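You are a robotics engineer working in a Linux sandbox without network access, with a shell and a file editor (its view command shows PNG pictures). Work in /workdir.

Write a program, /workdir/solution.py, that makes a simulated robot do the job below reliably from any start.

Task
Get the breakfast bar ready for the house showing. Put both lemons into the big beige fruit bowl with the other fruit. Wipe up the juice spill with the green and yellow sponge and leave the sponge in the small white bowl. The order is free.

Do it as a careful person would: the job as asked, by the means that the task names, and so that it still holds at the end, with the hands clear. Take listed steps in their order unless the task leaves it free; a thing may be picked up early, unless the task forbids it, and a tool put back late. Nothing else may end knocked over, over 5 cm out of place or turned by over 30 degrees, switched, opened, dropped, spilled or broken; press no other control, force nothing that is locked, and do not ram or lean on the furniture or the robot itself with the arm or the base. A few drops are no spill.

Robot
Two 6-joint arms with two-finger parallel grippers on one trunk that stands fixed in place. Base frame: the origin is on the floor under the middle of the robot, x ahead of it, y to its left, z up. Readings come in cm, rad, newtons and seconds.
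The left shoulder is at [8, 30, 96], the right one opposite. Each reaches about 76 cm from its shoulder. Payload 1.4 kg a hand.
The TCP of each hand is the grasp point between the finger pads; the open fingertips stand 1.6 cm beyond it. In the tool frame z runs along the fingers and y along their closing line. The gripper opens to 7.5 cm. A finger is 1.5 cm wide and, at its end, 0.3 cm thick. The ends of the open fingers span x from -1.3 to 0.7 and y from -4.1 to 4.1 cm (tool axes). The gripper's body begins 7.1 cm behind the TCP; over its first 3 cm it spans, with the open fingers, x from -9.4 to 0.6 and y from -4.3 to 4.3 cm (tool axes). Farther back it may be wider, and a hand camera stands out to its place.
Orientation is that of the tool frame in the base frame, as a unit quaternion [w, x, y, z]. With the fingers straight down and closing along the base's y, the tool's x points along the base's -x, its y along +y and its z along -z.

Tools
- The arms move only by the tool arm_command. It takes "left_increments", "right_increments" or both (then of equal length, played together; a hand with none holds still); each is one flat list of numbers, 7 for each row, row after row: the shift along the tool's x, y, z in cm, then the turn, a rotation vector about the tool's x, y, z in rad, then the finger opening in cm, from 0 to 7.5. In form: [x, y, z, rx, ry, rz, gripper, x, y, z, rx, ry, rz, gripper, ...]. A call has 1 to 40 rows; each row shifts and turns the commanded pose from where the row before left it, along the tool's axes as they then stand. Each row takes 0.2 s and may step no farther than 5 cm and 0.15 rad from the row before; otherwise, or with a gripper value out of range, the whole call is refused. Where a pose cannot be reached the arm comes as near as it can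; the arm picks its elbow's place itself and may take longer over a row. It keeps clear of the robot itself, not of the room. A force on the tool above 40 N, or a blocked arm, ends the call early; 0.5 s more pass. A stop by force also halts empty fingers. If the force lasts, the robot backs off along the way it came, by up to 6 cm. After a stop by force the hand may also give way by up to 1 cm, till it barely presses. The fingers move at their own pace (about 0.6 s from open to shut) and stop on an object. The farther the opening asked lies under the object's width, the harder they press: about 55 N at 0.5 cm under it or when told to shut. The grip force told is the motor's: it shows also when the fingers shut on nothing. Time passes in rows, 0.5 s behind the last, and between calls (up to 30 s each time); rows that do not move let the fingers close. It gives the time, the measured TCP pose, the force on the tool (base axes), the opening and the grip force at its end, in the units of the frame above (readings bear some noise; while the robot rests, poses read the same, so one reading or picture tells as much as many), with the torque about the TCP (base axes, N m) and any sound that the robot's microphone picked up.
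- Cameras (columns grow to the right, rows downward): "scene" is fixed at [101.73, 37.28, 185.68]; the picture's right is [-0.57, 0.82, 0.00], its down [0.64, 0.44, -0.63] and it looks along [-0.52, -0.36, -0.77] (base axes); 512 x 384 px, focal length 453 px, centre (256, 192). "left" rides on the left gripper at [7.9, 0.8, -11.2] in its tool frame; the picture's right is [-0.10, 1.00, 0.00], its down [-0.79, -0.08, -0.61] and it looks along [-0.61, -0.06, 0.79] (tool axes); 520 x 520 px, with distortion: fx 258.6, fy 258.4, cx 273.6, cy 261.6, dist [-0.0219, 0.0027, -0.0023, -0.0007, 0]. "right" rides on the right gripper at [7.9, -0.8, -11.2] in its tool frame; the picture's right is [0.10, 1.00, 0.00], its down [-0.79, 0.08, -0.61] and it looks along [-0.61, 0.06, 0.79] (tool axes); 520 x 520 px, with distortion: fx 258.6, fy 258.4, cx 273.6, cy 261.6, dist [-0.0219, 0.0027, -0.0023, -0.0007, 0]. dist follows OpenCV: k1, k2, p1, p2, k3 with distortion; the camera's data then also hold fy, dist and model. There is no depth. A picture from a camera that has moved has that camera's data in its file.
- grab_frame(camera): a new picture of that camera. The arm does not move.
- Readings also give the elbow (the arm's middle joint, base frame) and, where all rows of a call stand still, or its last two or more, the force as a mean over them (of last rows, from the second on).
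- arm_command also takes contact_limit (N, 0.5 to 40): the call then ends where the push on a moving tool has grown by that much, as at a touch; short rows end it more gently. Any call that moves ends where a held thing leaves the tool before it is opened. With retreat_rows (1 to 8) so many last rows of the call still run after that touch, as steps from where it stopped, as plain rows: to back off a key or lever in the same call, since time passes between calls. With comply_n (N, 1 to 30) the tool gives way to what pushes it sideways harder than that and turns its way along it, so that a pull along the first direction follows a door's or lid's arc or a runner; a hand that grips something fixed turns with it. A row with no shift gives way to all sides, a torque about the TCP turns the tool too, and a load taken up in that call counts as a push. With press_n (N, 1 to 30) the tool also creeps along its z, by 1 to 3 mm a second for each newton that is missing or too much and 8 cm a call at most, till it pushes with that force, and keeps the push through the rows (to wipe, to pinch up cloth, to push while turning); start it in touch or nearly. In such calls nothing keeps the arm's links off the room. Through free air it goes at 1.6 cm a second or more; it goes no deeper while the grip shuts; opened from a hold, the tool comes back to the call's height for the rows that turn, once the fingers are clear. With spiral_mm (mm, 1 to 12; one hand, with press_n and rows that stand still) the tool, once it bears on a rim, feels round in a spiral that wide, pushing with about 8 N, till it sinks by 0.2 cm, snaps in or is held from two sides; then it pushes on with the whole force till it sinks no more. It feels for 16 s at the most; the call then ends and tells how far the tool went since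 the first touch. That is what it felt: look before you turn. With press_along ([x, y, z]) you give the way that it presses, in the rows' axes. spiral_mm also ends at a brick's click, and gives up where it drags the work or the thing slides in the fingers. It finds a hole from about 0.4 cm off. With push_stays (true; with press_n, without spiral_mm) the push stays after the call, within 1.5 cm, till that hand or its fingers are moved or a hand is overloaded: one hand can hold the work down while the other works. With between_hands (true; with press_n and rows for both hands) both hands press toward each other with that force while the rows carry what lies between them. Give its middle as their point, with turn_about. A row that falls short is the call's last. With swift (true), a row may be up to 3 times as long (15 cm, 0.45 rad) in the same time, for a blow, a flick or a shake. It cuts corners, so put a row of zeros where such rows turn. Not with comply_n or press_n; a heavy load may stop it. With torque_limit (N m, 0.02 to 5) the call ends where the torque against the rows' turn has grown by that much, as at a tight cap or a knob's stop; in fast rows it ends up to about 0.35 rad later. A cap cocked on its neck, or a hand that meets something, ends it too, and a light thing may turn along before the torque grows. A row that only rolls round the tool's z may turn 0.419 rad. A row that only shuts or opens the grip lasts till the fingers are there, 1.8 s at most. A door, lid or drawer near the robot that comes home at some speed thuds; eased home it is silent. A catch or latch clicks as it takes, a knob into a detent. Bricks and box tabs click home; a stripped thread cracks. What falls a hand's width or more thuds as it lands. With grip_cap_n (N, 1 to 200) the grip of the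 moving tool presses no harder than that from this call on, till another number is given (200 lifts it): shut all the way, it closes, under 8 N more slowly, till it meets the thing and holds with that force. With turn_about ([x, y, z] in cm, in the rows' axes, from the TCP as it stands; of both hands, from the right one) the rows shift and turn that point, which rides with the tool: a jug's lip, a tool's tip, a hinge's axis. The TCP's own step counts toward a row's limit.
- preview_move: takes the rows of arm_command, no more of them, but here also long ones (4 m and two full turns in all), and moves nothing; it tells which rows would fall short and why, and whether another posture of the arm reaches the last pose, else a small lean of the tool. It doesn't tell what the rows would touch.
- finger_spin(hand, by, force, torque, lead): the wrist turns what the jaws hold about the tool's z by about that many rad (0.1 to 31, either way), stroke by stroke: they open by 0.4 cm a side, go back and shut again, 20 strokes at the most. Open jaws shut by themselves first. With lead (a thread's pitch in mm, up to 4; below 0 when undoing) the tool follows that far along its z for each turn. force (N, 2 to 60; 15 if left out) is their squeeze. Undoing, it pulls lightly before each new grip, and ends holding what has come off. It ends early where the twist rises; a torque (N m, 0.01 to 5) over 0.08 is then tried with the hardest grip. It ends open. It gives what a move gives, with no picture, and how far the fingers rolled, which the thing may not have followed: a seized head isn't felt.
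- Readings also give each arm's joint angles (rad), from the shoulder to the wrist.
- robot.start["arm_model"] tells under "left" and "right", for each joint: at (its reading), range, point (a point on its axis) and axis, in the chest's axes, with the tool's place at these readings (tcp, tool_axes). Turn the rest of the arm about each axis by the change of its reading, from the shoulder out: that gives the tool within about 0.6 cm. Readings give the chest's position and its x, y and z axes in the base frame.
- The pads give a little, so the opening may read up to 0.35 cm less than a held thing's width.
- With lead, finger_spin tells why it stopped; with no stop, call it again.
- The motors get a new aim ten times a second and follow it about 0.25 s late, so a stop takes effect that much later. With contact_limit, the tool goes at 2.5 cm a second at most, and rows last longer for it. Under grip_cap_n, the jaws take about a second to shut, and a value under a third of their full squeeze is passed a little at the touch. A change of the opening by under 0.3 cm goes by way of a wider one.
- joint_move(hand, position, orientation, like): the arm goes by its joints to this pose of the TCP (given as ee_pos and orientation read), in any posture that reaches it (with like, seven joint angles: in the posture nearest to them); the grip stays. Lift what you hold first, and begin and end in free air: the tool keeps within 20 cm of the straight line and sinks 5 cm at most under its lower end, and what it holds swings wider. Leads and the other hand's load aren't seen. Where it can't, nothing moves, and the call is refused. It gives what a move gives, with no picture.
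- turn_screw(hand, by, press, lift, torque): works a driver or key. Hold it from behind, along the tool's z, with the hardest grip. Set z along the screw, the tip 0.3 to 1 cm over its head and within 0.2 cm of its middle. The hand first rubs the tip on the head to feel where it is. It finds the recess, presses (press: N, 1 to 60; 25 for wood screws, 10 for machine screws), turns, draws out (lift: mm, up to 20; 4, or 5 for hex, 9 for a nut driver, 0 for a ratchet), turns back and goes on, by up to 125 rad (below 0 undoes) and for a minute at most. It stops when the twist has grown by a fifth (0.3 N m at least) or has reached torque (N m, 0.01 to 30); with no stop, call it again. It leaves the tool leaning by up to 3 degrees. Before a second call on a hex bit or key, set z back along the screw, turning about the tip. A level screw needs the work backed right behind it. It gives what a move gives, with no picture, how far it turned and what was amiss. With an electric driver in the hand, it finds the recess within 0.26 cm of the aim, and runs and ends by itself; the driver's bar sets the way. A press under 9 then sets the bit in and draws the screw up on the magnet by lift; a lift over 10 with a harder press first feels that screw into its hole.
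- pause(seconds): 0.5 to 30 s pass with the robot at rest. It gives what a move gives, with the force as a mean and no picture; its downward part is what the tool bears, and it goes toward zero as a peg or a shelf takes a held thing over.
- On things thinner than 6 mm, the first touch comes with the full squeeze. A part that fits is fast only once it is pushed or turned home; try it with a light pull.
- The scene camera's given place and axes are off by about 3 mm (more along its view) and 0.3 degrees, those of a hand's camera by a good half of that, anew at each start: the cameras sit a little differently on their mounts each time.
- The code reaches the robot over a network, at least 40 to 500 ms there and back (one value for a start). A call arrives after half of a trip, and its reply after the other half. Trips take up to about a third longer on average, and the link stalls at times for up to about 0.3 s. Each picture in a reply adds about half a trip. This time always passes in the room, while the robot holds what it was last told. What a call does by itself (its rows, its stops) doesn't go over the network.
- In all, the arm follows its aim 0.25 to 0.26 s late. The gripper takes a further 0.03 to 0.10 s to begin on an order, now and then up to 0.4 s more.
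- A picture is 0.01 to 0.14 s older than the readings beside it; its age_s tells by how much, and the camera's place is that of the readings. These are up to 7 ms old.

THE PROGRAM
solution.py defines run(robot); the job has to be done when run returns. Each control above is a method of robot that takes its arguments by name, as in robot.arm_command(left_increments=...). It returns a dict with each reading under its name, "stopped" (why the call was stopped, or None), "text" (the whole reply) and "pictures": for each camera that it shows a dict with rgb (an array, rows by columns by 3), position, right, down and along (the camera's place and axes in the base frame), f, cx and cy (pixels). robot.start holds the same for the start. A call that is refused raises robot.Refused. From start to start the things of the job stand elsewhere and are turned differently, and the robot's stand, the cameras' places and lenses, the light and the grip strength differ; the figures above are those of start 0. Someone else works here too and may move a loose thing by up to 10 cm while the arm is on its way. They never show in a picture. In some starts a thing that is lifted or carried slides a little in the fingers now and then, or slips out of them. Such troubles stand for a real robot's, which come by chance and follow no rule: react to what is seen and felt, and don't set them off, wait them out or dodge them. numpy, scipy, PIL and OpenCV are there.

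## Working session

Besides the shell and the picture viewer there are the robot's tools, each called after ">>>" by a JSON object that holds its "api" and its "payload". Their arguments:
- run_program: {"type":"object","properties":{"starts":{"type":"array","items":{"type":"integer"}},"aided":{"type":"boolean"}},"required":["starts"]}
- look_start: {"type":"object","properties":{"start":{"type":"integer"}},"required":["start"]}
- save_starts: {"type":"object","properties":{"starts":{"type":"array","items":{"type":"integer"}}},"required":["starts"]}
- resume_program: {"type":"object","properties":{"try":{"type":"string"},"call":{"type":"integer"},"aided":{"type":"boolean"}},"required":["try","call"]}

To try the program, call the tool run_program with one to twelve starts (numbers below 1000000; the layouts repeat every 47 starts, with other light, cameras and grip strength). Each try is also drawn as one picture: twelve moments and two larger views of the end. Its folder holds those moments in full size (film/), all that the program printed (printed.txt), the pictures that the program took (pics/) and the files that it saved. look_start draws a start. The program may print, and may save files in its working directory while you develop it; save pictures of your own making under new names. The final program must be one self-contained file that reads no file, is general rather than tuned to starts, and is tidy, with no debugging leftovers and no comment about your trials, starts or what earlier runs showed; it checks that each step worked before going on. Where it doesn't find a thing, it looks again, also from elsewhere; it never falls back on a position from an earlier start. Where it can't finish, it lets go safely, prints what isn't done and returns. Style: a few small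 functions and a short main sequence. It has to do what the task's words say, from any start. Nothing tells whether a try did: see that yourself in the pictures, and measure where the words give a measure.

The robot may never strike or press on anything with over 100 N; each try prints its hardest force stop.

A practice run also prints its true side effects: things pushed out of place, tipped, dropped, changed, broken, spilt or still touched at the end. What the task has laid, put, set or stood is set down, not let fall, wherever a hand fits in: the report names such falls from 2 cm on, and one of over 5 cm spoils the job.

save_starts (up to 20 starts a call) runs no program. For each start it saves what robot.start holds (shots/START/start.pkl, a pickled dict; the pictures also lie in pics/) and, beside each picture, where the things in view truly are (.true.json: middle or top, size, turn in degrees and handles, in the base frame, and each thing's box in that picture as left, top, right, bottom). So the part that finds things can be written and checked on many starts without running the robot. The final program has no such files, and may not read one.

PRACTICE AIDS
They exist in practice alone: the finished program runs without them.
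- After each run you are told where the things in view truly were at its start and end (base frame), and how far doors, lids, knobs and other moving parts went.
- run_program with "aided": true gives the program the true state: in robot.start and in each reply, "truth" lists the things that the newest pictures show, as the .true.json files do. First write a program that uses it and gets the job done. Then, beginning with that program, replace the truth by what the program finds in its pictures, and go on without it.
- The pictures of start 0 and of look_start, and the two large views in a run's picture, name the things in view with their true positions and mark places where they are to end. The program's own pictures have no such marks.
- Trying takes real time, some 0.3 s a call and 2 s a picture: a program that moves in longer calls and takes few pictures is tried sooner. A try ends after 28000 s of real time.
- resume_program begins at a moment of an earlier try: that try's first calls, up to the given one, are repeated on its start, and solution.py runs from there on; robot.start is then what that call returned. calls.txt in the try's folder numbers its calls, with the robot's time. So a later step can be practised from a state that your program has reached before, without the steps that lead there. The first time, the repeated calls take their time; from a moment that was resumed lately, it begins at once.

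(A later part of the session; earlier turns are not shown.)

```bash
cd /workdir; grep -E "Trouble|NOT DONE|hollows|plan|ball |dish fruit" runs/060_start893090/printed.txt | cut -c1-400 | head -70
```

```text
    dish fruit bowl [71.91 -4.17 92.5 ] 0.79 1
    dish fruit bowl [71.89 -4.15 92.5 ] 1.05 2
    ball lemon [60.  28.5 96.1] 0.54
    ball lemon [69.5 26.5 95.4] 0.29
    dish fruit bowl [72.23 -4.   92.5 ] 0.75 3
    ball fruit [ 65.11 -10.97 101.82] 0.46
    ball fruit [77.51  0.63 99.98] 0.28
    ball fruit [75.91 -6.17 98.37] 0.25
    ball fruit [ 68.31   5.03 102.16] 0.22
    ball fruit [69.51 -6.17 98.3 ] 0.19
    ball fruit [ 73.51 -12.17 100.4 ] 0.18
    ball lemon [60.  28.5 96.1] 0.63
    ball lemon [69.5 26.5 96.1] 0.47
    plan 0.28 0.49 [60.03 28.48 95.95] y [0.01 0.99 0.14] z [ 0.81  0.08 -0.58] gap 0.73
    dish fruit bowl [71.89 -4.18 92.5 ] 0.96 2
    hollows [[-6.5, 3.2, 5.9], [-0.5, 3.2, 9.3], [3.0, 10.5, 9.4], [0.8, -2.5, 11.5], [-2.8, -11.8, 11.0], [10.0, -0.2, 8.0], [8.0, -6.5, 8.5], [8.5, -6.0, 8.5]]
Trouble: there is no room in the fruit bowl
    dish fruit bowl [72.22 -4.47 92.5 ] 0.79 3
    ball fruit [ 73.51 -11.37  99.98] 0.25
    ball fruit [65.51  1.03 99.05] 0.24
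    ball fruit [ 65.11 -10.97 101.82] 0.21
    ball fruit [76.31 -6.17 97.9 ] 0.14
    ball fruit [ 77.51   1.43 100.3 ] 0.12
    hollows [[-9.5, -0.5, 7.5], [-0.5, 3.2, 9.3], [3.0, 10.5, 9.4], [0.8, -2.5, 11.5], [-2.8, -11.8, 11.0], [10.0, -0.2, 8.0], [8.0, -6.5, 8.5], [8.5, -6.0, 8.5]]
Trouble: there is no room in the fruit bowl
    dish fruit bowl [72.09 -4.49 92.5 ] 0.8 3
    ball fruit [ 73.51 -11.37  99.98] 0.24
    ball fruit [75.91 -5.37 98.3 ] 0.18
    ball fruit [ 64.71 -10.57 101.83] 0.16
    ball fruit [65.11  0.23 99.7 ] 0.16
    ball fruit [77.91  1.43 99.71] 0.14
    hollows [[-9.5, -0.5, 7.5], [-0.5, 3.2, 9.3], [3.0, 10.5, 9.4], [0.8, -2.5, 11.5], [-2.8, -11.8, 11.0], [10.0, -0.2, 8.0], [8.0, -6.5, 8.5], [8.5, -6.0, 8.5]]
Trouble: there is no room in the fruit bowl
    dish fruit bowl [72.11 -4.45 92.5 ] 0.8 3
    ball fruit [65.51  0.23 99.5 ] 0.18
    ball fruit [ 73.51 -11.37  99.98] 0.17
    ball fruit [77.91  1.43 99.71] 0.14
    ball fruit [ 65.91 -11.77 101.88] 0.14
    hollows [[-9.5, -0.5, 7.5], [-0.5, 3.2, 9.3], [3.0, 10.5, 9.4], [0.8, -2.5, 11.5], [-2.8, -11.8, 11.0], [10.0, -0.2, 8.0], [8.0, -6.5, 8.5], [8.5, -6.0, 8.5]]
Trouble: there is no room in the fruit bowl
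    dish fruit bowl [72.11 -4.45 92.5 ] 0.82 3
    ball fruit [ 73.51 -11.37  99.98] 0.18
    ball fruit [65.51  0.23 99.5 ] 0.17
    ball fruit [ 65.91 -11.77 101.88] 0.15
    ball fruit [ 77.51   1.43 100.3 ] 0.13
    hollows [[-9.5, -0.5, 7.5], [-0.5, 3.2, 9.3], [3.0, 10.5, 9.4], [0.8, -2.5, 11.5], [-2.8, -11.8, 11.0], [10.0, -0.2, 8.0], [8.0, -6.5, 8.5], [8.5, -6.0, 8.5]]
Trouble: there is no room in the fruit bowl
    dish fruit bowl [72.13 -4.44 92.5 ] 0.78 3
    ball fruit [65.11  0.23 99.  ] 0.22
    ball fruit [ 73.91 -10.57  98.91] 0.19
    ball fruit [77.91  1.43 99.71] 0.13
    ball fruit [ 65.51 -11.37 101.83] 0.12
    hollows [[-9.5, -0.5, 7.5], [-0.5, 3.2, 9.3], [3.0, 10.5, 9.4], [0.8, -2.5, 11.5], [-2.8, -11.8, 11.0], [10.0, -0.2, 8.0], [8.0, -6.5, 8.5], [8.5, -6.0, 8.5]]
Trouble: there is no room in the fruit bowl
    dish fruit bowl [72.08 -4.41 92.5 ] 0.8 3
    ball fruit [ 73.91 -10.57  98.21] 0.25
    ball fruit [ 65.91 -11.77 101.88] 0.18
    ball fruit [65.51  0.23 99.5 ] 0.18
    ball fruit [77.91  1.43 99.71] 0.16
    ball fruit [75.91 -4.57 98.3 ] 0.13
    hollows [[-9.5, -0.5, 7.5], [-0.5, 3.2, 9.3], [3.0, 10.5, 9.4], [0.8, -2.5, 11.5], [-2.8, -11.8, 11.0], [10.0, -0.2, 8.0], [8.0, -6.5, 8.5], [8.5, -6.0, 8.5]]
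Trouble: there is no room in the fruit bowl
    dish fruit bowl [72.12 -4.49 92.5 ] 0.81 3
    ball fruit [65.11  0.23 99.  ] 0.21
    ball fruit [ 73.51 -11.37  99.98] 0.21
    ball fruit [76.71 -5.37 97.95] 0.14
    ball fruit [ 77.51   1.43 100.3 ] 0.14
    hollows [[-9.5, -0.5, 7.5], [-0.5, 3.2, 9.3], [3.0, 10.5, 9.4], [0.8, -2.5, 11.5], [-2.8, -11.8, 11.0], [10.0, -0.2, 8.0], [8.0, -6.5, 8.5], [8.5, -6.0, 8.5]]
Trouble: there is no room in the fruit bowl
    dish fruit bowl [72.17 -4.49 92.5 ] 0.8 3
```

```bash
cd /workdir; grep -n "^def \|^class " dev/main.py; cat /tmp/rel.py; echo ------; cat /tmp/rel8.py; echo -----; cat /tmp/rel11.py
```

```text
49:class Trouble(Exception):
53:class Missing(Trouble):
59:def pose(position, axes=np.eye(3)):
66:def turn(order, angles):
70:def placed(poses, points):
76:def backed(poses, distance):
81:def ways_in(poses):
85:def grid(*axes):
89:def span(half, step):
93:def unit(vectors):
97:def lack(values, wanted):
101:def cheapest(costs, trouble):
108:def barred(impossible):
112:def main_parts(mask, least_share):
119:def wall_table(name):
125:def wall_distance(name, offsets):
135:def lemon_shape():
141:def sponge_shape(half):
147:def hand_balls(opening):
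159:def links(q):
170:def forward(q):
177:def inverse(poses):
192:class View:
249:def colour_masks(even):
273:def grain(rgb, size):
278:def match_grain(bar, view, search, half=26):
300:def counter_edge(scene):
311:class Bar:
382:class Arm:
609:def increments(path):
618:def bar_grid(heights, step):
622:def share(bar, views, mask, points):
632:def densest(points, radius, least):
639:def find_rim(views, name, feet, known):
659:def find_dish(bar, views, name, within=np.inf):
672:def find_balls(bar, views, mask, middles, radius, least_score):
695:def fit_outline(bar, views, shape, guesses, play, others=(), tolerance=0.35):
730:def find_lemons(bar, views):
739:def find_sponge(bar, views):
758:def upright(sponge):
766:def wet_points(bar, views, mask):
773:def juice_left(bar):
788:def find(bar, views, name):
803:def search(bar, name, count=2):
819:def rest_heights(bar, points, radius, fruit):
830:def find_fruit(bar, views):
846:def count_lemons(bar):
859:def roomiest(arm, poses, costs, opening, trouble, load=None):
876:def lemon_grasp(arm, lemon):
886:def fruit_hollows(bar):
896:def lemon_release(arm):
914:def zigzag(arm, hold, heading):
939:def strokes(arm, hold):
944:def sponge_holds(arm):
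952:def sponge_grasp(arm, sponge):
963:def sponge_rest(arm, wanted):
974:def sponge_release(arm):
984:def loosened(arm):
991:def check_bowls(arm, view):
1001:def approach(arm, goal):
1016:def squared(hold):
1021:def take(arm, shape, thing, grasp, play):
1043:def take_lemon(bar):
1058:def take_sponge(bar):
1066:def set_down(arm, release):
1083:def give_up_poor_hold(arm, cost):
1093:def wipe(arm, depth):
1111:def get_ready(bar):
1134:def put_away_lemons(bar):
1146:def wipe_up_spill(bar):
1160:def put_away_sponge(bar):
1171:def free_hands(bar):
1180:def persist(bar, step, rounds=12):
1201:def run(robot):
import sys; sys.path.insert(0,'/workdir/dev')
from harvest import *
import io,contextlib
run=sys.argv[1]
m,log=load('/workdir/runs/'+run)
f0=m.lemon_release; out=[]
class Stop(BaseException): pass
def f(arm):
    r=f0(arm); b=arm.bar
    out.append(dict(r=r,arm={k:copy.deepcopy(v) for k,v in arm.__dict__.items() if k not in('robot','bar','held')},bar={k:copy.deepcopy(v) for k,v in b.__dict__.items() if k not in('robot','arms','arm','scene','shapes')}))
    if len(out)==2: raise Stop
    return r
m.lemon_release=f
try:
    with contextlib.redirect_stdout(io.StringIO()): play(m,log)
except Stop: pass
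pickle.dump(out,open('/workdir/runs/'+run+'/rel.pkl','wb')); print(run,len(out))
------
import sys; sys.path.insert(0,'/tmp')
from rel6 import *
def cases2(pat):
    for f in sorted(glob.glob('/workdir/runs/%s*/rel.pkl'%pat)):
        for k,d in enumerate(pickle.load(open(f,'rb'))):
            b=m.Bar.__new__(m.Bar); b.__dict__.update(d['bar']); b.shapes={'lemon':m.lemon_shape(),'sponge':m.sponge_shape(m.SPONGE_HALF)}
            a=m.Arm.__new__(m.Arm); a.__dict__.update(d['arm']); a.bar=b; a.held=b.shapes['lemon']
            yield f.split('/')[-2],k,a,d['r']
if __name__=='__main__':
  for run,k,a,r in cases2(sys.argv[1]):
    L=logs(run); ops=[]; g=7.5
    for i,(name,args,rep) in enumerate(L):
        if name=='arm_command' and 'grip_cap_n' in args and 'left_increments' in args:
            n=args['left_increments'][6]
            if g==0 and n>0: ops.append(i)
            g=n
    i=ops[k]; op=a.opening; x=info(a,r)
    a.read(L[i-1][2]); p0=(a.tool()@a.hold)[:3,3]; a.read(L[i+1][2]); p1=(a.tool()@a.hold)[:3,3]; a.opening=op
    c=a.bar.dishes['fruit bowl']*[1,1,0]
    print(run,k,'bowl',c[:2].round(1),'plan',((r@a.hold)[:3,3]-c).round(1),'at',(p0-c).round(1),'after',(p1-c).round(1),'hold',a.hold[:3,3].round(1),'ball %d wall %s'%x[2:4],'axis',(r@a.hold)[:3,0].round(2),'q',a.joints(r).round(2))
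-----
import sys; sys.path.insert(0,'/tmp')
from rel8 import *
C=[c for c in cases2('0') if c[2].bar.dishes['fruit bowl'][0]>60 and (c[1]==1 or c[0]>'057')][int(sys.argv[1])::2]
for run,k,a,r in C:
    c=a.bar.dishes['fruit bowl']
    try: r=m.lemon_release(a)
    except m.Trouble: print(run,k,'NO ROOM'); continue
    print(c[:2].round(0),run[4:],k,((r@a.hold)[:3,3]-c).round(1),'fall %.1f wall %.1f'%(info(a,r)[0],wallgap(a,r)[0]),flush=True)
```

```bash
cd /workdir; sed -n 1,48p dev/main.py; sed -n 119,190p dev/main.py; sed -n 311,616p dev/main.py
```

```text
"""Put both lemons into the fruit bowl, wipe up the juice, leave the sponge in the small bowl.

Lengths are in cm and angles in rad. A pose is a 4 x 4 matrix, a ball is (x, y, z, radius).
Each arm learns its own joint errors by matching the granite's grain between its hand camera
and the scene camera. Every move is checked against a model of what stands on the bar.
"""
import re
from collections import namedtuple
from contextlib import suppress
from functools import lru_cache

import cv2
import numpy as np
from scipy import ndimage
from scipy.linalg import block_diag
from scipy.optimize import least_squares
from scipy.spatial.distance import cdist
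from scipy.spatial.transform import Rotation

norm = np.linalg.norm

# The bar's height and the sizes of the things; a dish is its wall as (radius, height).
TOP = 92.5
WALLS = {
    "fruit bowl": np.array([(0, 1.1), (5.4, 1.2), (10.5, 4), (13, 6.5), (15.4, 10), (17, 13.3), (18.2, 15.7)]),
    "small bowl": np.array([(0, 0.5), (3, 0.6), (4.9, 1.7), (6.4, 4), (7.35, 6.7)]),
    "plate": np.array([(0, 0.3), (5, 0.4), (9.9, 1.9)]),
}
FRUIT_RADIUS = 3.65
FRUIT_GIVE = 0.3  # how far the fruit in the bowl may be nudged
LEMON_RADIUS = 2.9
SPONGE_HALF = np.array([4.65, 3.15, 1.58])
POOR_HOLD = 4  # the cost of a wipe that misses a good part of the spill

# The arm's joints are base, shoulder, elbow, wrist pitch, wrist yaw and roll.
UPPER_ARM, FOREARM, ELBOW_BEND, WRIST = 26.41, 25.23, 0.239, 7.37
WRIST_TO_TCP = np.array([4.41, 0, 16.64])
JOINT_MIN = np.array([-2.0, -1.4, 0.45, -1.5, -1.4, -2.0])
JOINT_MAX = np.array([2.0, 2.0, 2.9, 1.52, 1.4, 2.0])
JOINT_PLAY = np.array([0.003, 0.002, 0.002, 0.004, 0.005, 0.005])
CAMERA = np.array([7.9, 0, -11.2])
FINGERS_DOWN = np.diag([-1.0, 1, -1])
OPEN = 7.5

UP = np.array([0, 0, 1.0])
RING = np.array([(np.cos(a), np.sin(a), 0) for a in np.arange(48) * np.pi / 24])


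def wall_table(name):
    """Distances to a dish's wall by height and radius, in steps of 1 mm."""
    corners = np.rint(10 * WALLS[name]).astype(np.int32)
    return ndimage.distance_transform_edt(cv2.polylines(np.ones((400, 400), np.uint8), [corners], False, 0)) / 10 - 0.3


def wall_distance(name, offsets):
    """Distance to a dish's wall from points given relative to the middle of its foot."""
    cells = np.rint(10 * np.array([offsets[..., 2], np.hypot(offsets[..., 0], offsets[..., 1])]))
    return wall_table(name)[tuple(cells.clip(0, 399).astype(int))]


# What is picked up: its half sizes, points of its skin, balls that fill it, and the opening asked to hold it.
Shape = namedtuple("Shape", "name half skin balls grip")


def lemon_shape():
    profile = [(0.3, 2.85), (1, 2.8), (1.8, 2.5), (2.5, 2), (3.2, 1.3), (3.6, 0.6), (4, 0.3)]
    skin = np.vstack([RING[::3, ::-1] * radius + [side * x, 0, 0] for side in (-1, 1) for x, radius in profile])
    return Shape("lemon", skin.max(0), skin, np.array([(0, 0, 0, LEMON_RADIUS), (-1.4, 0, 0, 2.3), (1.4, 0, 0, 2.3)]), 0.0)


def sponge_shape(half):
    skin = np.vstack([grid([-1, 1], [-1, 1], [-1, 1]) * (half - cut) for cut in ([0.5, 0, 0], [0, 0.5, 0])])
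    balls = grid(*(np.linspace(1.45 - size, size - 1.45, round(size / 1.55)) for size in half), [1.55])
    return Shape("sponge", half, skin, balls, 1.3 * half[1])


def hand_balls(opening):
    """The fingers, gripper body, wrist and hand camera in the tool frame."""
    finger = np.array([(0.3, 0.2, 1.2, 0.4), (-0.9, 0.2, 1.2, 0.4), (0, 0.45, -0.5, 0.6), (-1.3, 0.3, -0.5, 0.5),
                       (-0.2, 0.7, -2.2, 0.8), (-2, 0.5, -2.2, 0.6), (-0.4, 0.95, -4, 1), (-2.7, 0.6, -4, 0.8),
                       (-0.5, 1.2, -6, 1.2), (-3.5, 0.9, -6, 1.1), (-7, 0.8, -7, 1.2), (0.3, 1.15, -2.9, 0.4),
                       (0.3, 1.65, -4.6, 0.4), (0.3, 2.1, -6.4, 0.4)]) + [0, opening / 2, 0, 0]
    body = grid([-1.1, -4.4, -7.8], [-2.8, 0, 2.8], [-8.6], [1.9])
    wrist = [(-4.4, 0, -12.5, 3.3), (-4.4, 0, -17, 3.5)]
    camera = [(1, 0, -11.5, 1.1), (3, 0, -11.5, 1.1), (5, 0, -11.7, 1.1), (8.5, 0, -12, 2.4)]
    return np.vstack([finger, finger * [1, -1, 1, 1], body, wrist, camera])


def links(q):
    """Shoulder, elbow, forearm's root, both wrist joints and the wrist's motor, relative to the arm's base."""
    upper, fore, wrist = np.moveaxis(q[..., 1:4].cumsum(-1), -1, 0)
    reach, height, points = 2.0, 0.0, []
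    for length, angle in ((0, upper), (UPPER_ARM, upper), (FOREARM * np.sin(ELBOW_BEND), fore - np.pi / 2),
                          (FOREARM * np.cos(ELBOW_BEND), fore), (WRIST, wrist), (6, wrist - np.pi / 2)):
        reach, height = reach + length * np.sin(angle), height + length * np.cos(angle)
        points.append(np.stack([reach * np.cos(q[..., 0]), reach * np.sin(q[..., 0]), height], -1))
    return np.array(points)


def forward(q):
    """Tool poses relative to the arm's base for joint angles."""
    flat = q.reshape(-1, 6)
    axes = turn("Z", flat[:, :1]) @ turn("YXZ", np.c_[flat[:, 1:4].sum(1) - np.pi, flat[:, 4:]]) @ FINGERS_DOWN
    return pose(links(flat)[4] + axes @ WRIST_TO_TCP, axes).reshape(q.shape[:-1] + (4, 4))


def inverse(poses):
    """Joint angles for tool poses; the elbow comes out nearly straight where a pose is too far."""
    x, y, z = np.moveaxis(poses[..., :3, 3] - poses[..., :3, :3] @ WRIST_TO_TCP, -1, 0)
    base = np.arctan2(y, x)
    level = (poses[..., 0, :3] + 1j * poses[..., 1, :3]) * np.exp(-1j * base)[..., None]
    pitch = np.pi - np.arctan2(level[..., 2].real, -poses[..., 2, 2])
    wrist = z + 1j * (np.hypot(x, y) - 2) - WRIST * np.exp(1j * pitch)
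    elbow = np.arccos(np.clip((abs(wrist) ** 2 - UPPER_ARM ** 2 - FOREARM ** 2) / (2 * UPPER_ARM * FOREARM), -1, 0.987))
    shoulder = np.angle(wrist / (UPPER_ARM + FOREARM * np.exp(1j * elbow)))
    yaw, roll = np.arcsin(level[..., 2].imag.clip(-1, 1)), np.arctan2(-level[..., 0].imag, level[..., 1].imag)
    return np.stack([base, shoulder, elbow + ELBOW_BEND, pitch - shoulder - elbow - ELBOW_BEND, yaw, roll], -1)


# ---------------------------------------------------------------- pictures
class Bar:
    """The counter, the places of the things on it as last seen, and the arms at it."""

    def __init__(self, robot):
        self.robot = robot
        self.scene = View(robot.start["pictures"]["scene"])
        self.edge = counter_edge(self.scene)
        self.arms = [Arm(robot, self, name) for name in ("right", "left")]
        self.dishes = {}
        self.shapes = {"lemon": lemon_shape(), "sponge": sponge_shape(SPONGE_HALF)}
        self.loose = {"lemon": [], "sponge": []}
        self.fruit = np.zeros((0, 4))
        self.spill = np.zeros((0, 3))
        self.last_seen = {}
        self.laid = []  # where lemons were let go in the fruit bowl, the last one first
        self.wiped = []  # the spill as it was before each wipe
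        self.floor = TOP + 7  # the hands stay above this till the bar has been surveyed

    def clearance(self, balls, floor=True):
        """The least gap between each set of balls and the things, with or without the counter."""
        points, fruit = balls[..., :3].reshape(-1, 3), self.fruit - [0, 0, 0, FRUIT_GIVE]
        things = np.vstack([fruit] + [placed(at, self.shapes[name].balls) for name in self.loose for at in self.loose[name]])
        gaps = [points[:, 2] - floor * self.floor, (cdist(things[:, :3], points) - things[:, 3:]).min(0, initial=99)]
        gaps += [wall_distance(name, points - foot) for name, foot in self.dishes.items()]
        return (np.min(gaps, 0).reshape(balls.shape[:-1]) - balls[..., 3]).min(-1)

    def headroom(self, balls):
        """How far each set of balls stays above anything that may stand unseen on the counter."""
        return (balls[..., 2] - balls[..., 3]).min(-1) - TOP - (7 if "fruit bowl" in self.dishes else 17)

    def inland(self, points):
        """How far points lie beyond the counter's near edge."""
        return points[..., :2] @ self.edge[:2] - self.edge[2]

    def inside(self, name, points):
        offsets, wall = points - self.dishes[name], WALLS[name]
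        return norm(offsets[..., :2], axis=-1) < np.interp(offsets[..., 2], wall[1:, 1], wall[1:, 0])

    def hides(self, eye, points):
        """Whether a dish's wall lies between the eye and each point."""
        hidden = np.zeros(np.broadcast_shapes(eye.shape, points.shape)[:-1], bool)
        for name in self.dishes:
            within = self.inside(name, points)
            hidden |= within & (points[..., 2] < TOP + 0.2)
            for height in WALLS[name][2:, 1]:
                part = ((TOP + height - points[..., 2:]) / np.maximum(eye[..., 2:] - points[..., 2:], 0.1)).clip(0, 1)
                hidden |= self.inside(name, points + part * (eye - points)) != within
        return hidden

    def scene_view(self):
        view = View(self.robot.grab_frame(camera="scene")["pictures"]["scene"])
        for arm in self.arms:
            view.blank_out(arm.limbs(arm.q)).blank_out(arm.body(arm.tool()))
        return view

    def use(self, arm):
        """Make an arm the working one; the other gets out of its way."""
        if arm is not self.arm:
            self.arm.park()
            self.arm = arm

    def look_at(self, point, radius=10, count=2):
        """Pictures of a place by the scene camera and by the hand that is nearer or holds something."""
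        if not self.arm.held:
            self.use(min(self.arms, key=lambda arm: norm(point - arm.base) - 10 * (arm is self.arm)))
        return self.arm.look_at(point, radius, count) + [self.scene_view()]


# ---------------------------------------------------------------- the arms

class Arm:
    """One arm: its calibrated kinematics, its moves, its camera and what it holds."""

    def __init__(self, robot, bar, name):
        self.robot, self.bar, self.name = robot, bar, name
        self.side = 1 if name == "left" else -1
        self.base = np.add(robot.start["chest position"], [6, 30 * self.side, 0])
        self.errors = np.zeros(18)  # joint offsets, base shift, camera shift on its mount, present joint play
        self.doubt = np.diag([0.015, 0.015, 0.015, 0.07, 0.03, 0.07, 2.5, 2.5, 0.7, 0.12, 0.12, 0.2]) ** 2
        self.grip = OPEN
        self.held = self.hold = self.taken_at = None  # a shape, its pose in the tool frame, the grasp's pose
        self.read(robot.start)

    @property
    def calibrated(self):
        return self.doubt[5, 5] < 0.02 ** 2

    def read(self, reply):
        j = reply[self.name + "_joint angles"]
        self.q = np.array([-self.side * j[0], j[1], j[3], j[4], self.side * (j[5] - np.pi / 2), self.side * j[6]])
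        self.opening = reply[self.name + "_opening"]
        self.gripping = self.opening > 1 and reply[self.name + "_grasp_force"] > 2

    def tool(self, q=None):
        q = self.q if q is None else q
        return pose(self.base + self.errors[6:9]) @ forward(q + self.errors[:6] + self.errors[12:])

    def distance(self, goal):
        return norm((goal - self.tool())[:3, 3])

    def joints(self, poses):
        return inverse(pose(-self.base - self.errors[6:9]) @ poses) - self.errors[:6] - self.errors[12:]

    def reaches(self, poses, spare=1.0):
        """Whether each pose lies within the joints' ranges and keeps the camera off the upper arm."""
        q, margin = self.joints(poses), spare * np.array([0, 0, 0.15, 0.05, 0, 0.03])
        camera = placed(poses, CAMERA[None])[..., 0, :] - self.base
        outward = camera[..., 0] * np.cos(q[..., 0]) + camera[..., 1] * np.sin(q[..., 0]) - 2
        off_upper_arm = outward * np.cos(q[..., 1]) - camera[..., 2] * np.sin(q[..., 1])
        return ((q > JOINT_MIN + margin) & (q < JOINT_MAX - margin)).all(-1) & (off_upper_arm > 9)

    def facing(self, point):
        x, y, _ = point - self.base
        return turn("Z", np.arctan2(y, x))

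    def attitudes(self, point, step):
        """Tool axes to try at a point: leaning outward, leaning aside and rolled."""
        angles = grid(-np.arange(0, 1.4, step / 2), span(0.75, step), span(2, step))
        return self.facing(point) @ turn("YXZ", angles) @ FINGERS_DOWN

    def load(self):
        return placed(self.hold, self.held.balls) if self.held else np.zeros((0, 4))

    def limbs(self, q):
        """Balls that fill the upper arm and the forearm, six each, and the wrist's motor."""
        shoulder, elbow, root, wrist, _, motor = links(q + self.errors[:6]) + self.base + self.errors[6:9]
        middles = np.stack([*np.linspace(shoulder, elbow, 6), *np.linspace(root, wrist, 6), motor], -2)
        return np.insert(middles, 3, 4, -1)

    def body(self, poses, *carried):
        """Balls that fill the forearm and what it carries, by default the hand and its load, at tool poses."""
        carried = np.vstack(carried or [hand_balls(self.opening), self.load()])
        return np.concatenate([self.limbs(self.joints(poses))[..., -5:, :], placed(poses, carried)], -2)

    def waypoints(self, path, step=3.0):
        """Joint angles from the present ones on through a path, at most a step and one row's turn apart."""
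        points = [self.q]
        for goal in path:
            shifts, turns = increments(np.linspace(points[-1], goal, 9))
            count = 8 * max(norm(shifts, axis=1).max() / step, norm(turns, axis=1).max() / 0.135)
            points += list(np.linspace(points[-1], goal, int(count) + 2)[1:])
        return np.array(points)

    def rows(self, points):
        return {self.name + "_increments": np.insert(np.hstack(increments(points)), 6, self.grip, 1).ravel().tolist()}

    def send(self, points):
        """Move through waypoints; where a twitch of the fingers or a near miss ends the move, give the one to go on with."""
        reply = self.robot.arm_command(**self.rows(points))
        stop = reply["stopped"]
        self.read(self.robot.pause(seconds=1.5) if stop else reply)
        if self.held and not self.gripping:
            name, self.held = self.held.name, None
            self.bar.last_seen[name].insert(0, np.append(self.tool()[:2, 3], TOP))
            raise Trouble(f"the {name} slipped out of the fingers")
        trifle = re.search(r"row (\d+).*(?:left the tool|(short by 0\.))", stop or reply["text"])
        if not trifle and (stop or "out of reach" in reply["text"]):
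            raise Trouble(stop or "a pose was out of reach")
        return int(trifle[1]) + bool(trifle[2]) if trifle else None

    def follow(self, path, step=3.0):
        points = self.waypoints(path, step)
        for _ in range(30):
            row = self.send(points[:41])
            points = self.waypoints(points[row:], step) if row else points[40:]
            if len(points) < 2:
                return
        raise Trouble("the arm keeps being stopped")

        self.grip = opening
        self.robot.arm_command(**self.rows(np.array([self.q, self.q])), grip_cap_n=30)
        self.read(self.robot.pause(seconds=1.0))

    def reach(self, goal, limit=3.5, step=1.0):
        """Go straight to a near pose, aim again while the soft joints miss it, and give the last miss.

        A hand that trails its aims by more than a limit in all is held up, and stops pushing.
        """
        q, lag = np.minimum(self.joints(goal), JOINT_MAX), 0
        for gain in (1, 0.8, 0.8):
            aim = self.q + gain * (q - self.q)
            self.follow([aim], step)
            lag += aim - self.q
            if self.distance(goal) < 0.15 + 0.05 * limit:
                break
            if self.distance(self.tool(self.q + lag)) > limit:
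                self.follow([self.q - 0.7 * lag])
                break
        return self.distance(goal)

    def travel(self, goal):
        """Go to a pose by the best of many candidate paths: short, clear of everything, a load over the counter."""
        random = np.random.default_rng(0)
        ends = np.array([self.q, self.joints(goal)])
        detours = random.normal([0, -0.2, -0.1, 0, 0, 0], [0.15, 0.25, 0.3, 0.25, 0.1, 0.1], (300, 2, 6))
        vias = ends + random.uniform(0, 0.4, (300, 2, 1)) * (ends[::-1] - ends) + detours * np.linspace([[0]], [[1.3]], 300)
        corners = np.insert(vias.clip(JOINT_MIN + 0.06, JOINT_MAX - 0.06), [0, 2], ends, 1)
        poses = self.tool(np.linspace(corners[:, :-1], corners[:, 1:], 14, axis=2).reshape(300, -1, 6))
        balls = self.body(poses)
        gaps = self.bar.clearance(balls)
        tolls = 1 + lack(gaps, 3.5) ** 2 + 0.5 * lack(self.bar.headroom(balls), 1) + 100 * ~self.reaches(poses, 0)
        if self.held:
            tolls += 0.3 * lack(self.bar.inland(poses[..., :3, 3]), 10)
        lengths = norm(np.diff(balls[..., :3], axis=1), axis=-1).max(-1)
        costs = (lengths * tolls[:, 1:]).sum(1) + barred(gaps.min(1) < min(gaps[0, 0], gaps[0, -1], 1.5) - 0.3)
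        self.follow(corners[cheapest(costs, "there is no clear way for the arm")[0], 1:])
        self.errors[12:] = 0

    def rise(self):
        """Bring a hand that hangs beside the counter up above it, with a step aside if it is cramped."""
        if self.tool()[2, 3] > TOP + 8:
            return
        for ahead, outward in grid([0, 2, 4], [0, 4, 8, -4]):
            aside = pose([ahead, outward * self.side, 0]) @ self.tool()
            axes = turn("ZY", grid(self.joints(aside)[:1], -np.arange(0.1, 1, 0.1))) @ FINGERS_DOWN
            above = pose([*aside[:2, 3], TOP + 11], axes)
            path = [self.joints(aside), self.joints(above[self.reaches(above).argmax()])]
            if "fall short" not in self.robot.preview_move(**self.rows(self.waypoints(path)))["text"]:
                return self.follow(path)
        raise Trouble(f"the {self.name} hand cannot be raised")

    def draw_back(self, goal):
        """Go back to a near pose; in the fruit bowl first lift off the wall, easing inward while the hand is wedged."""
        for _ in range(4):
            point, lifted = self.tool()[:3, 3], self.tool(self.q - [0, 0.055, 0, 0, 0, 0])
            if "fruit bowl" not in self.bar.dishes or not self.bar.inside("fruit bowl", point) or self.reach(lifted) < 1.5:
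                return self.reach(goal)
            inward = unit((self.bar.dishes["fruit bowl"] - point) * [1, 1, 0])
            self.follow([self.joints(pose(1.5 * inward) @ self.tool())], 1.0)
        raise Trouble("the hand is wedged in the fruit bowl")

    def back_off(self):
        """Draw back from whatever is close, and open an empty hand."""
        if self.bar.clearance(self.body(self.tool())) < 2.5:
            self.draw_back(backed(self.tool(), 5))
        if not self.held and self.grip < OPEN:
            self.set_grip(OPEN)

    def park(self):
        rest = np.array([0.25 * self.side, -0.25, 1.45, 1.35, 0, 0])
        if norm(self.q - rest) > 0.15:
            self.travel(self.tool(rest))

    def look(self):
        """A hand picture whose camera pose, like the arm's model, is corrected by the counter's grain."""
        self.read(self.robot.pause(seconds=0.5))
        view = View(self.robot.grab_frame(camera=self.name)["pictures"][self.name])
        mount = np.linalg.inv(pose(self.base) @ forward(self.q)) @ view.pose
        prior, spread = self.errors * (np.arange(18) < 12), block_diag(self.doubt, np.diag(JOINT_PLAY) ** 2)
        weights = np.linalg.inv(np.linalg.cholesky(spread))

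        def misfit(errors, points, pixels):
            self.errors = errors.copy()
            view.pose = self.tool() @ pose(errors[9:12]) @ mount
            return np.r_[weights @ (errors - prior), 0.25 * (view.project(points) - pixels).ravel()]

        view.pose = self.tool() @ pose(prior[9:12]) @ mount
        view.blank_out(placed(self.tool(), hand_balls(self.opening)))
        for search in (14, 6) if self.calibrated else (52, 10):
            match = match_grain(self.bar, view, search) if view.eye[2] > TOP + 12 else None
            if match:
                fit = least_squares(misfit, self.errors, args=match, x_scale="jac")
                misfit(fit.x, *match)
                self.doubt = np.linalg.inv(fit.jac.T @ fit.jac)[:12, :12]
                note("calib", len(match[0]), 4 * fit.fun[18:].std(), norm(fit.fun[:18]))
        return view

    def viewpoints(self, point, radius):
        """Tool poses that show the surroundings of a point, the sides they look from, and their costs."""
        aims = unit(grid([0.1, -0.1] if self.held else [-0.1, -0.35], span(0.4, 0.2), [1])) * [[[20]], [[27]], [[35]]]
        poses = (pose(point, self.attitudes(point, 0.28))[:, None] @ pose(-CAMERA - aims.reshape(-1, 3))).reshape(-1, 4, 4)
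        poses, ring = poses[self.reaches(poses)], point + radius * RING[::6] + 0.1 * UP
        eyes = placed(poses, CAMERA[None])
        sides, rays = unit(eyes[:, 0] - point), (ring - eyes) @ poses[:, :3, :3] @ turn("Y", -0.66)
        up, across = rays[..., 0] / rays[..., 2], rays[..., 1] / rays[..., 2]
        framed = (up > (0.42 if self.held else 0.1)) & (up < 0.94) & (abs(across) < 0.85)
        costs = 1.5 * (self.bar.hides(eyes, ring) | ~framed).mean(1) - sides[:, 2]
        if self.held:
            costs += 0.1 * lack(self.bar.inland(poses[:, :3, 3]), 8) + 2 * lack(poses[:, 2, :3] @ self.hold[:3, 2], 1)
        return poses, sides, costs

    def look_at(self, point, radius, count):
        """Pictures from above of what lies within a radius of a point, each from another side."""
        poses, sides, costs = self.viewpoints(point, radius)
        q, views = self.joints(poses), []
        for _ in range(count):
            order = cheapest(costs + 0.05 * norm(q - self.q, axis=1), "there is no place to look from")[:3000]
            balls = self.body(poses[order])
            chosen = order[np.minimum(self.bar.clearance(balls), self.bar.headroom(balls) + 2).clip(max=4).argmax()]
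            note("look", point, "side", sides[chosen], costs[chosen])
            self.travel(poses[chosen])
            views.append(self.look().blank_out(placed(self.tool(), self.load() + [0, 0, 0, 0.4])))
            costs += 1.5 * lack(norm(sides - sides[chosen], axis=1), 0.6)
        return views


def increments(path):
    """The tool's own shifts and turns from each set of joint angles to the next."""
    poses = forward(path)
    moves = np.linalg.inv(poses[:-1]) @ poses[1:]
    return moves[:, :3, 3].round(4), Rotation.from_matrix(moves[:, :3, :3]).as_rotvec().round(6)


# ---------------------------------------------------------------- finding things
```

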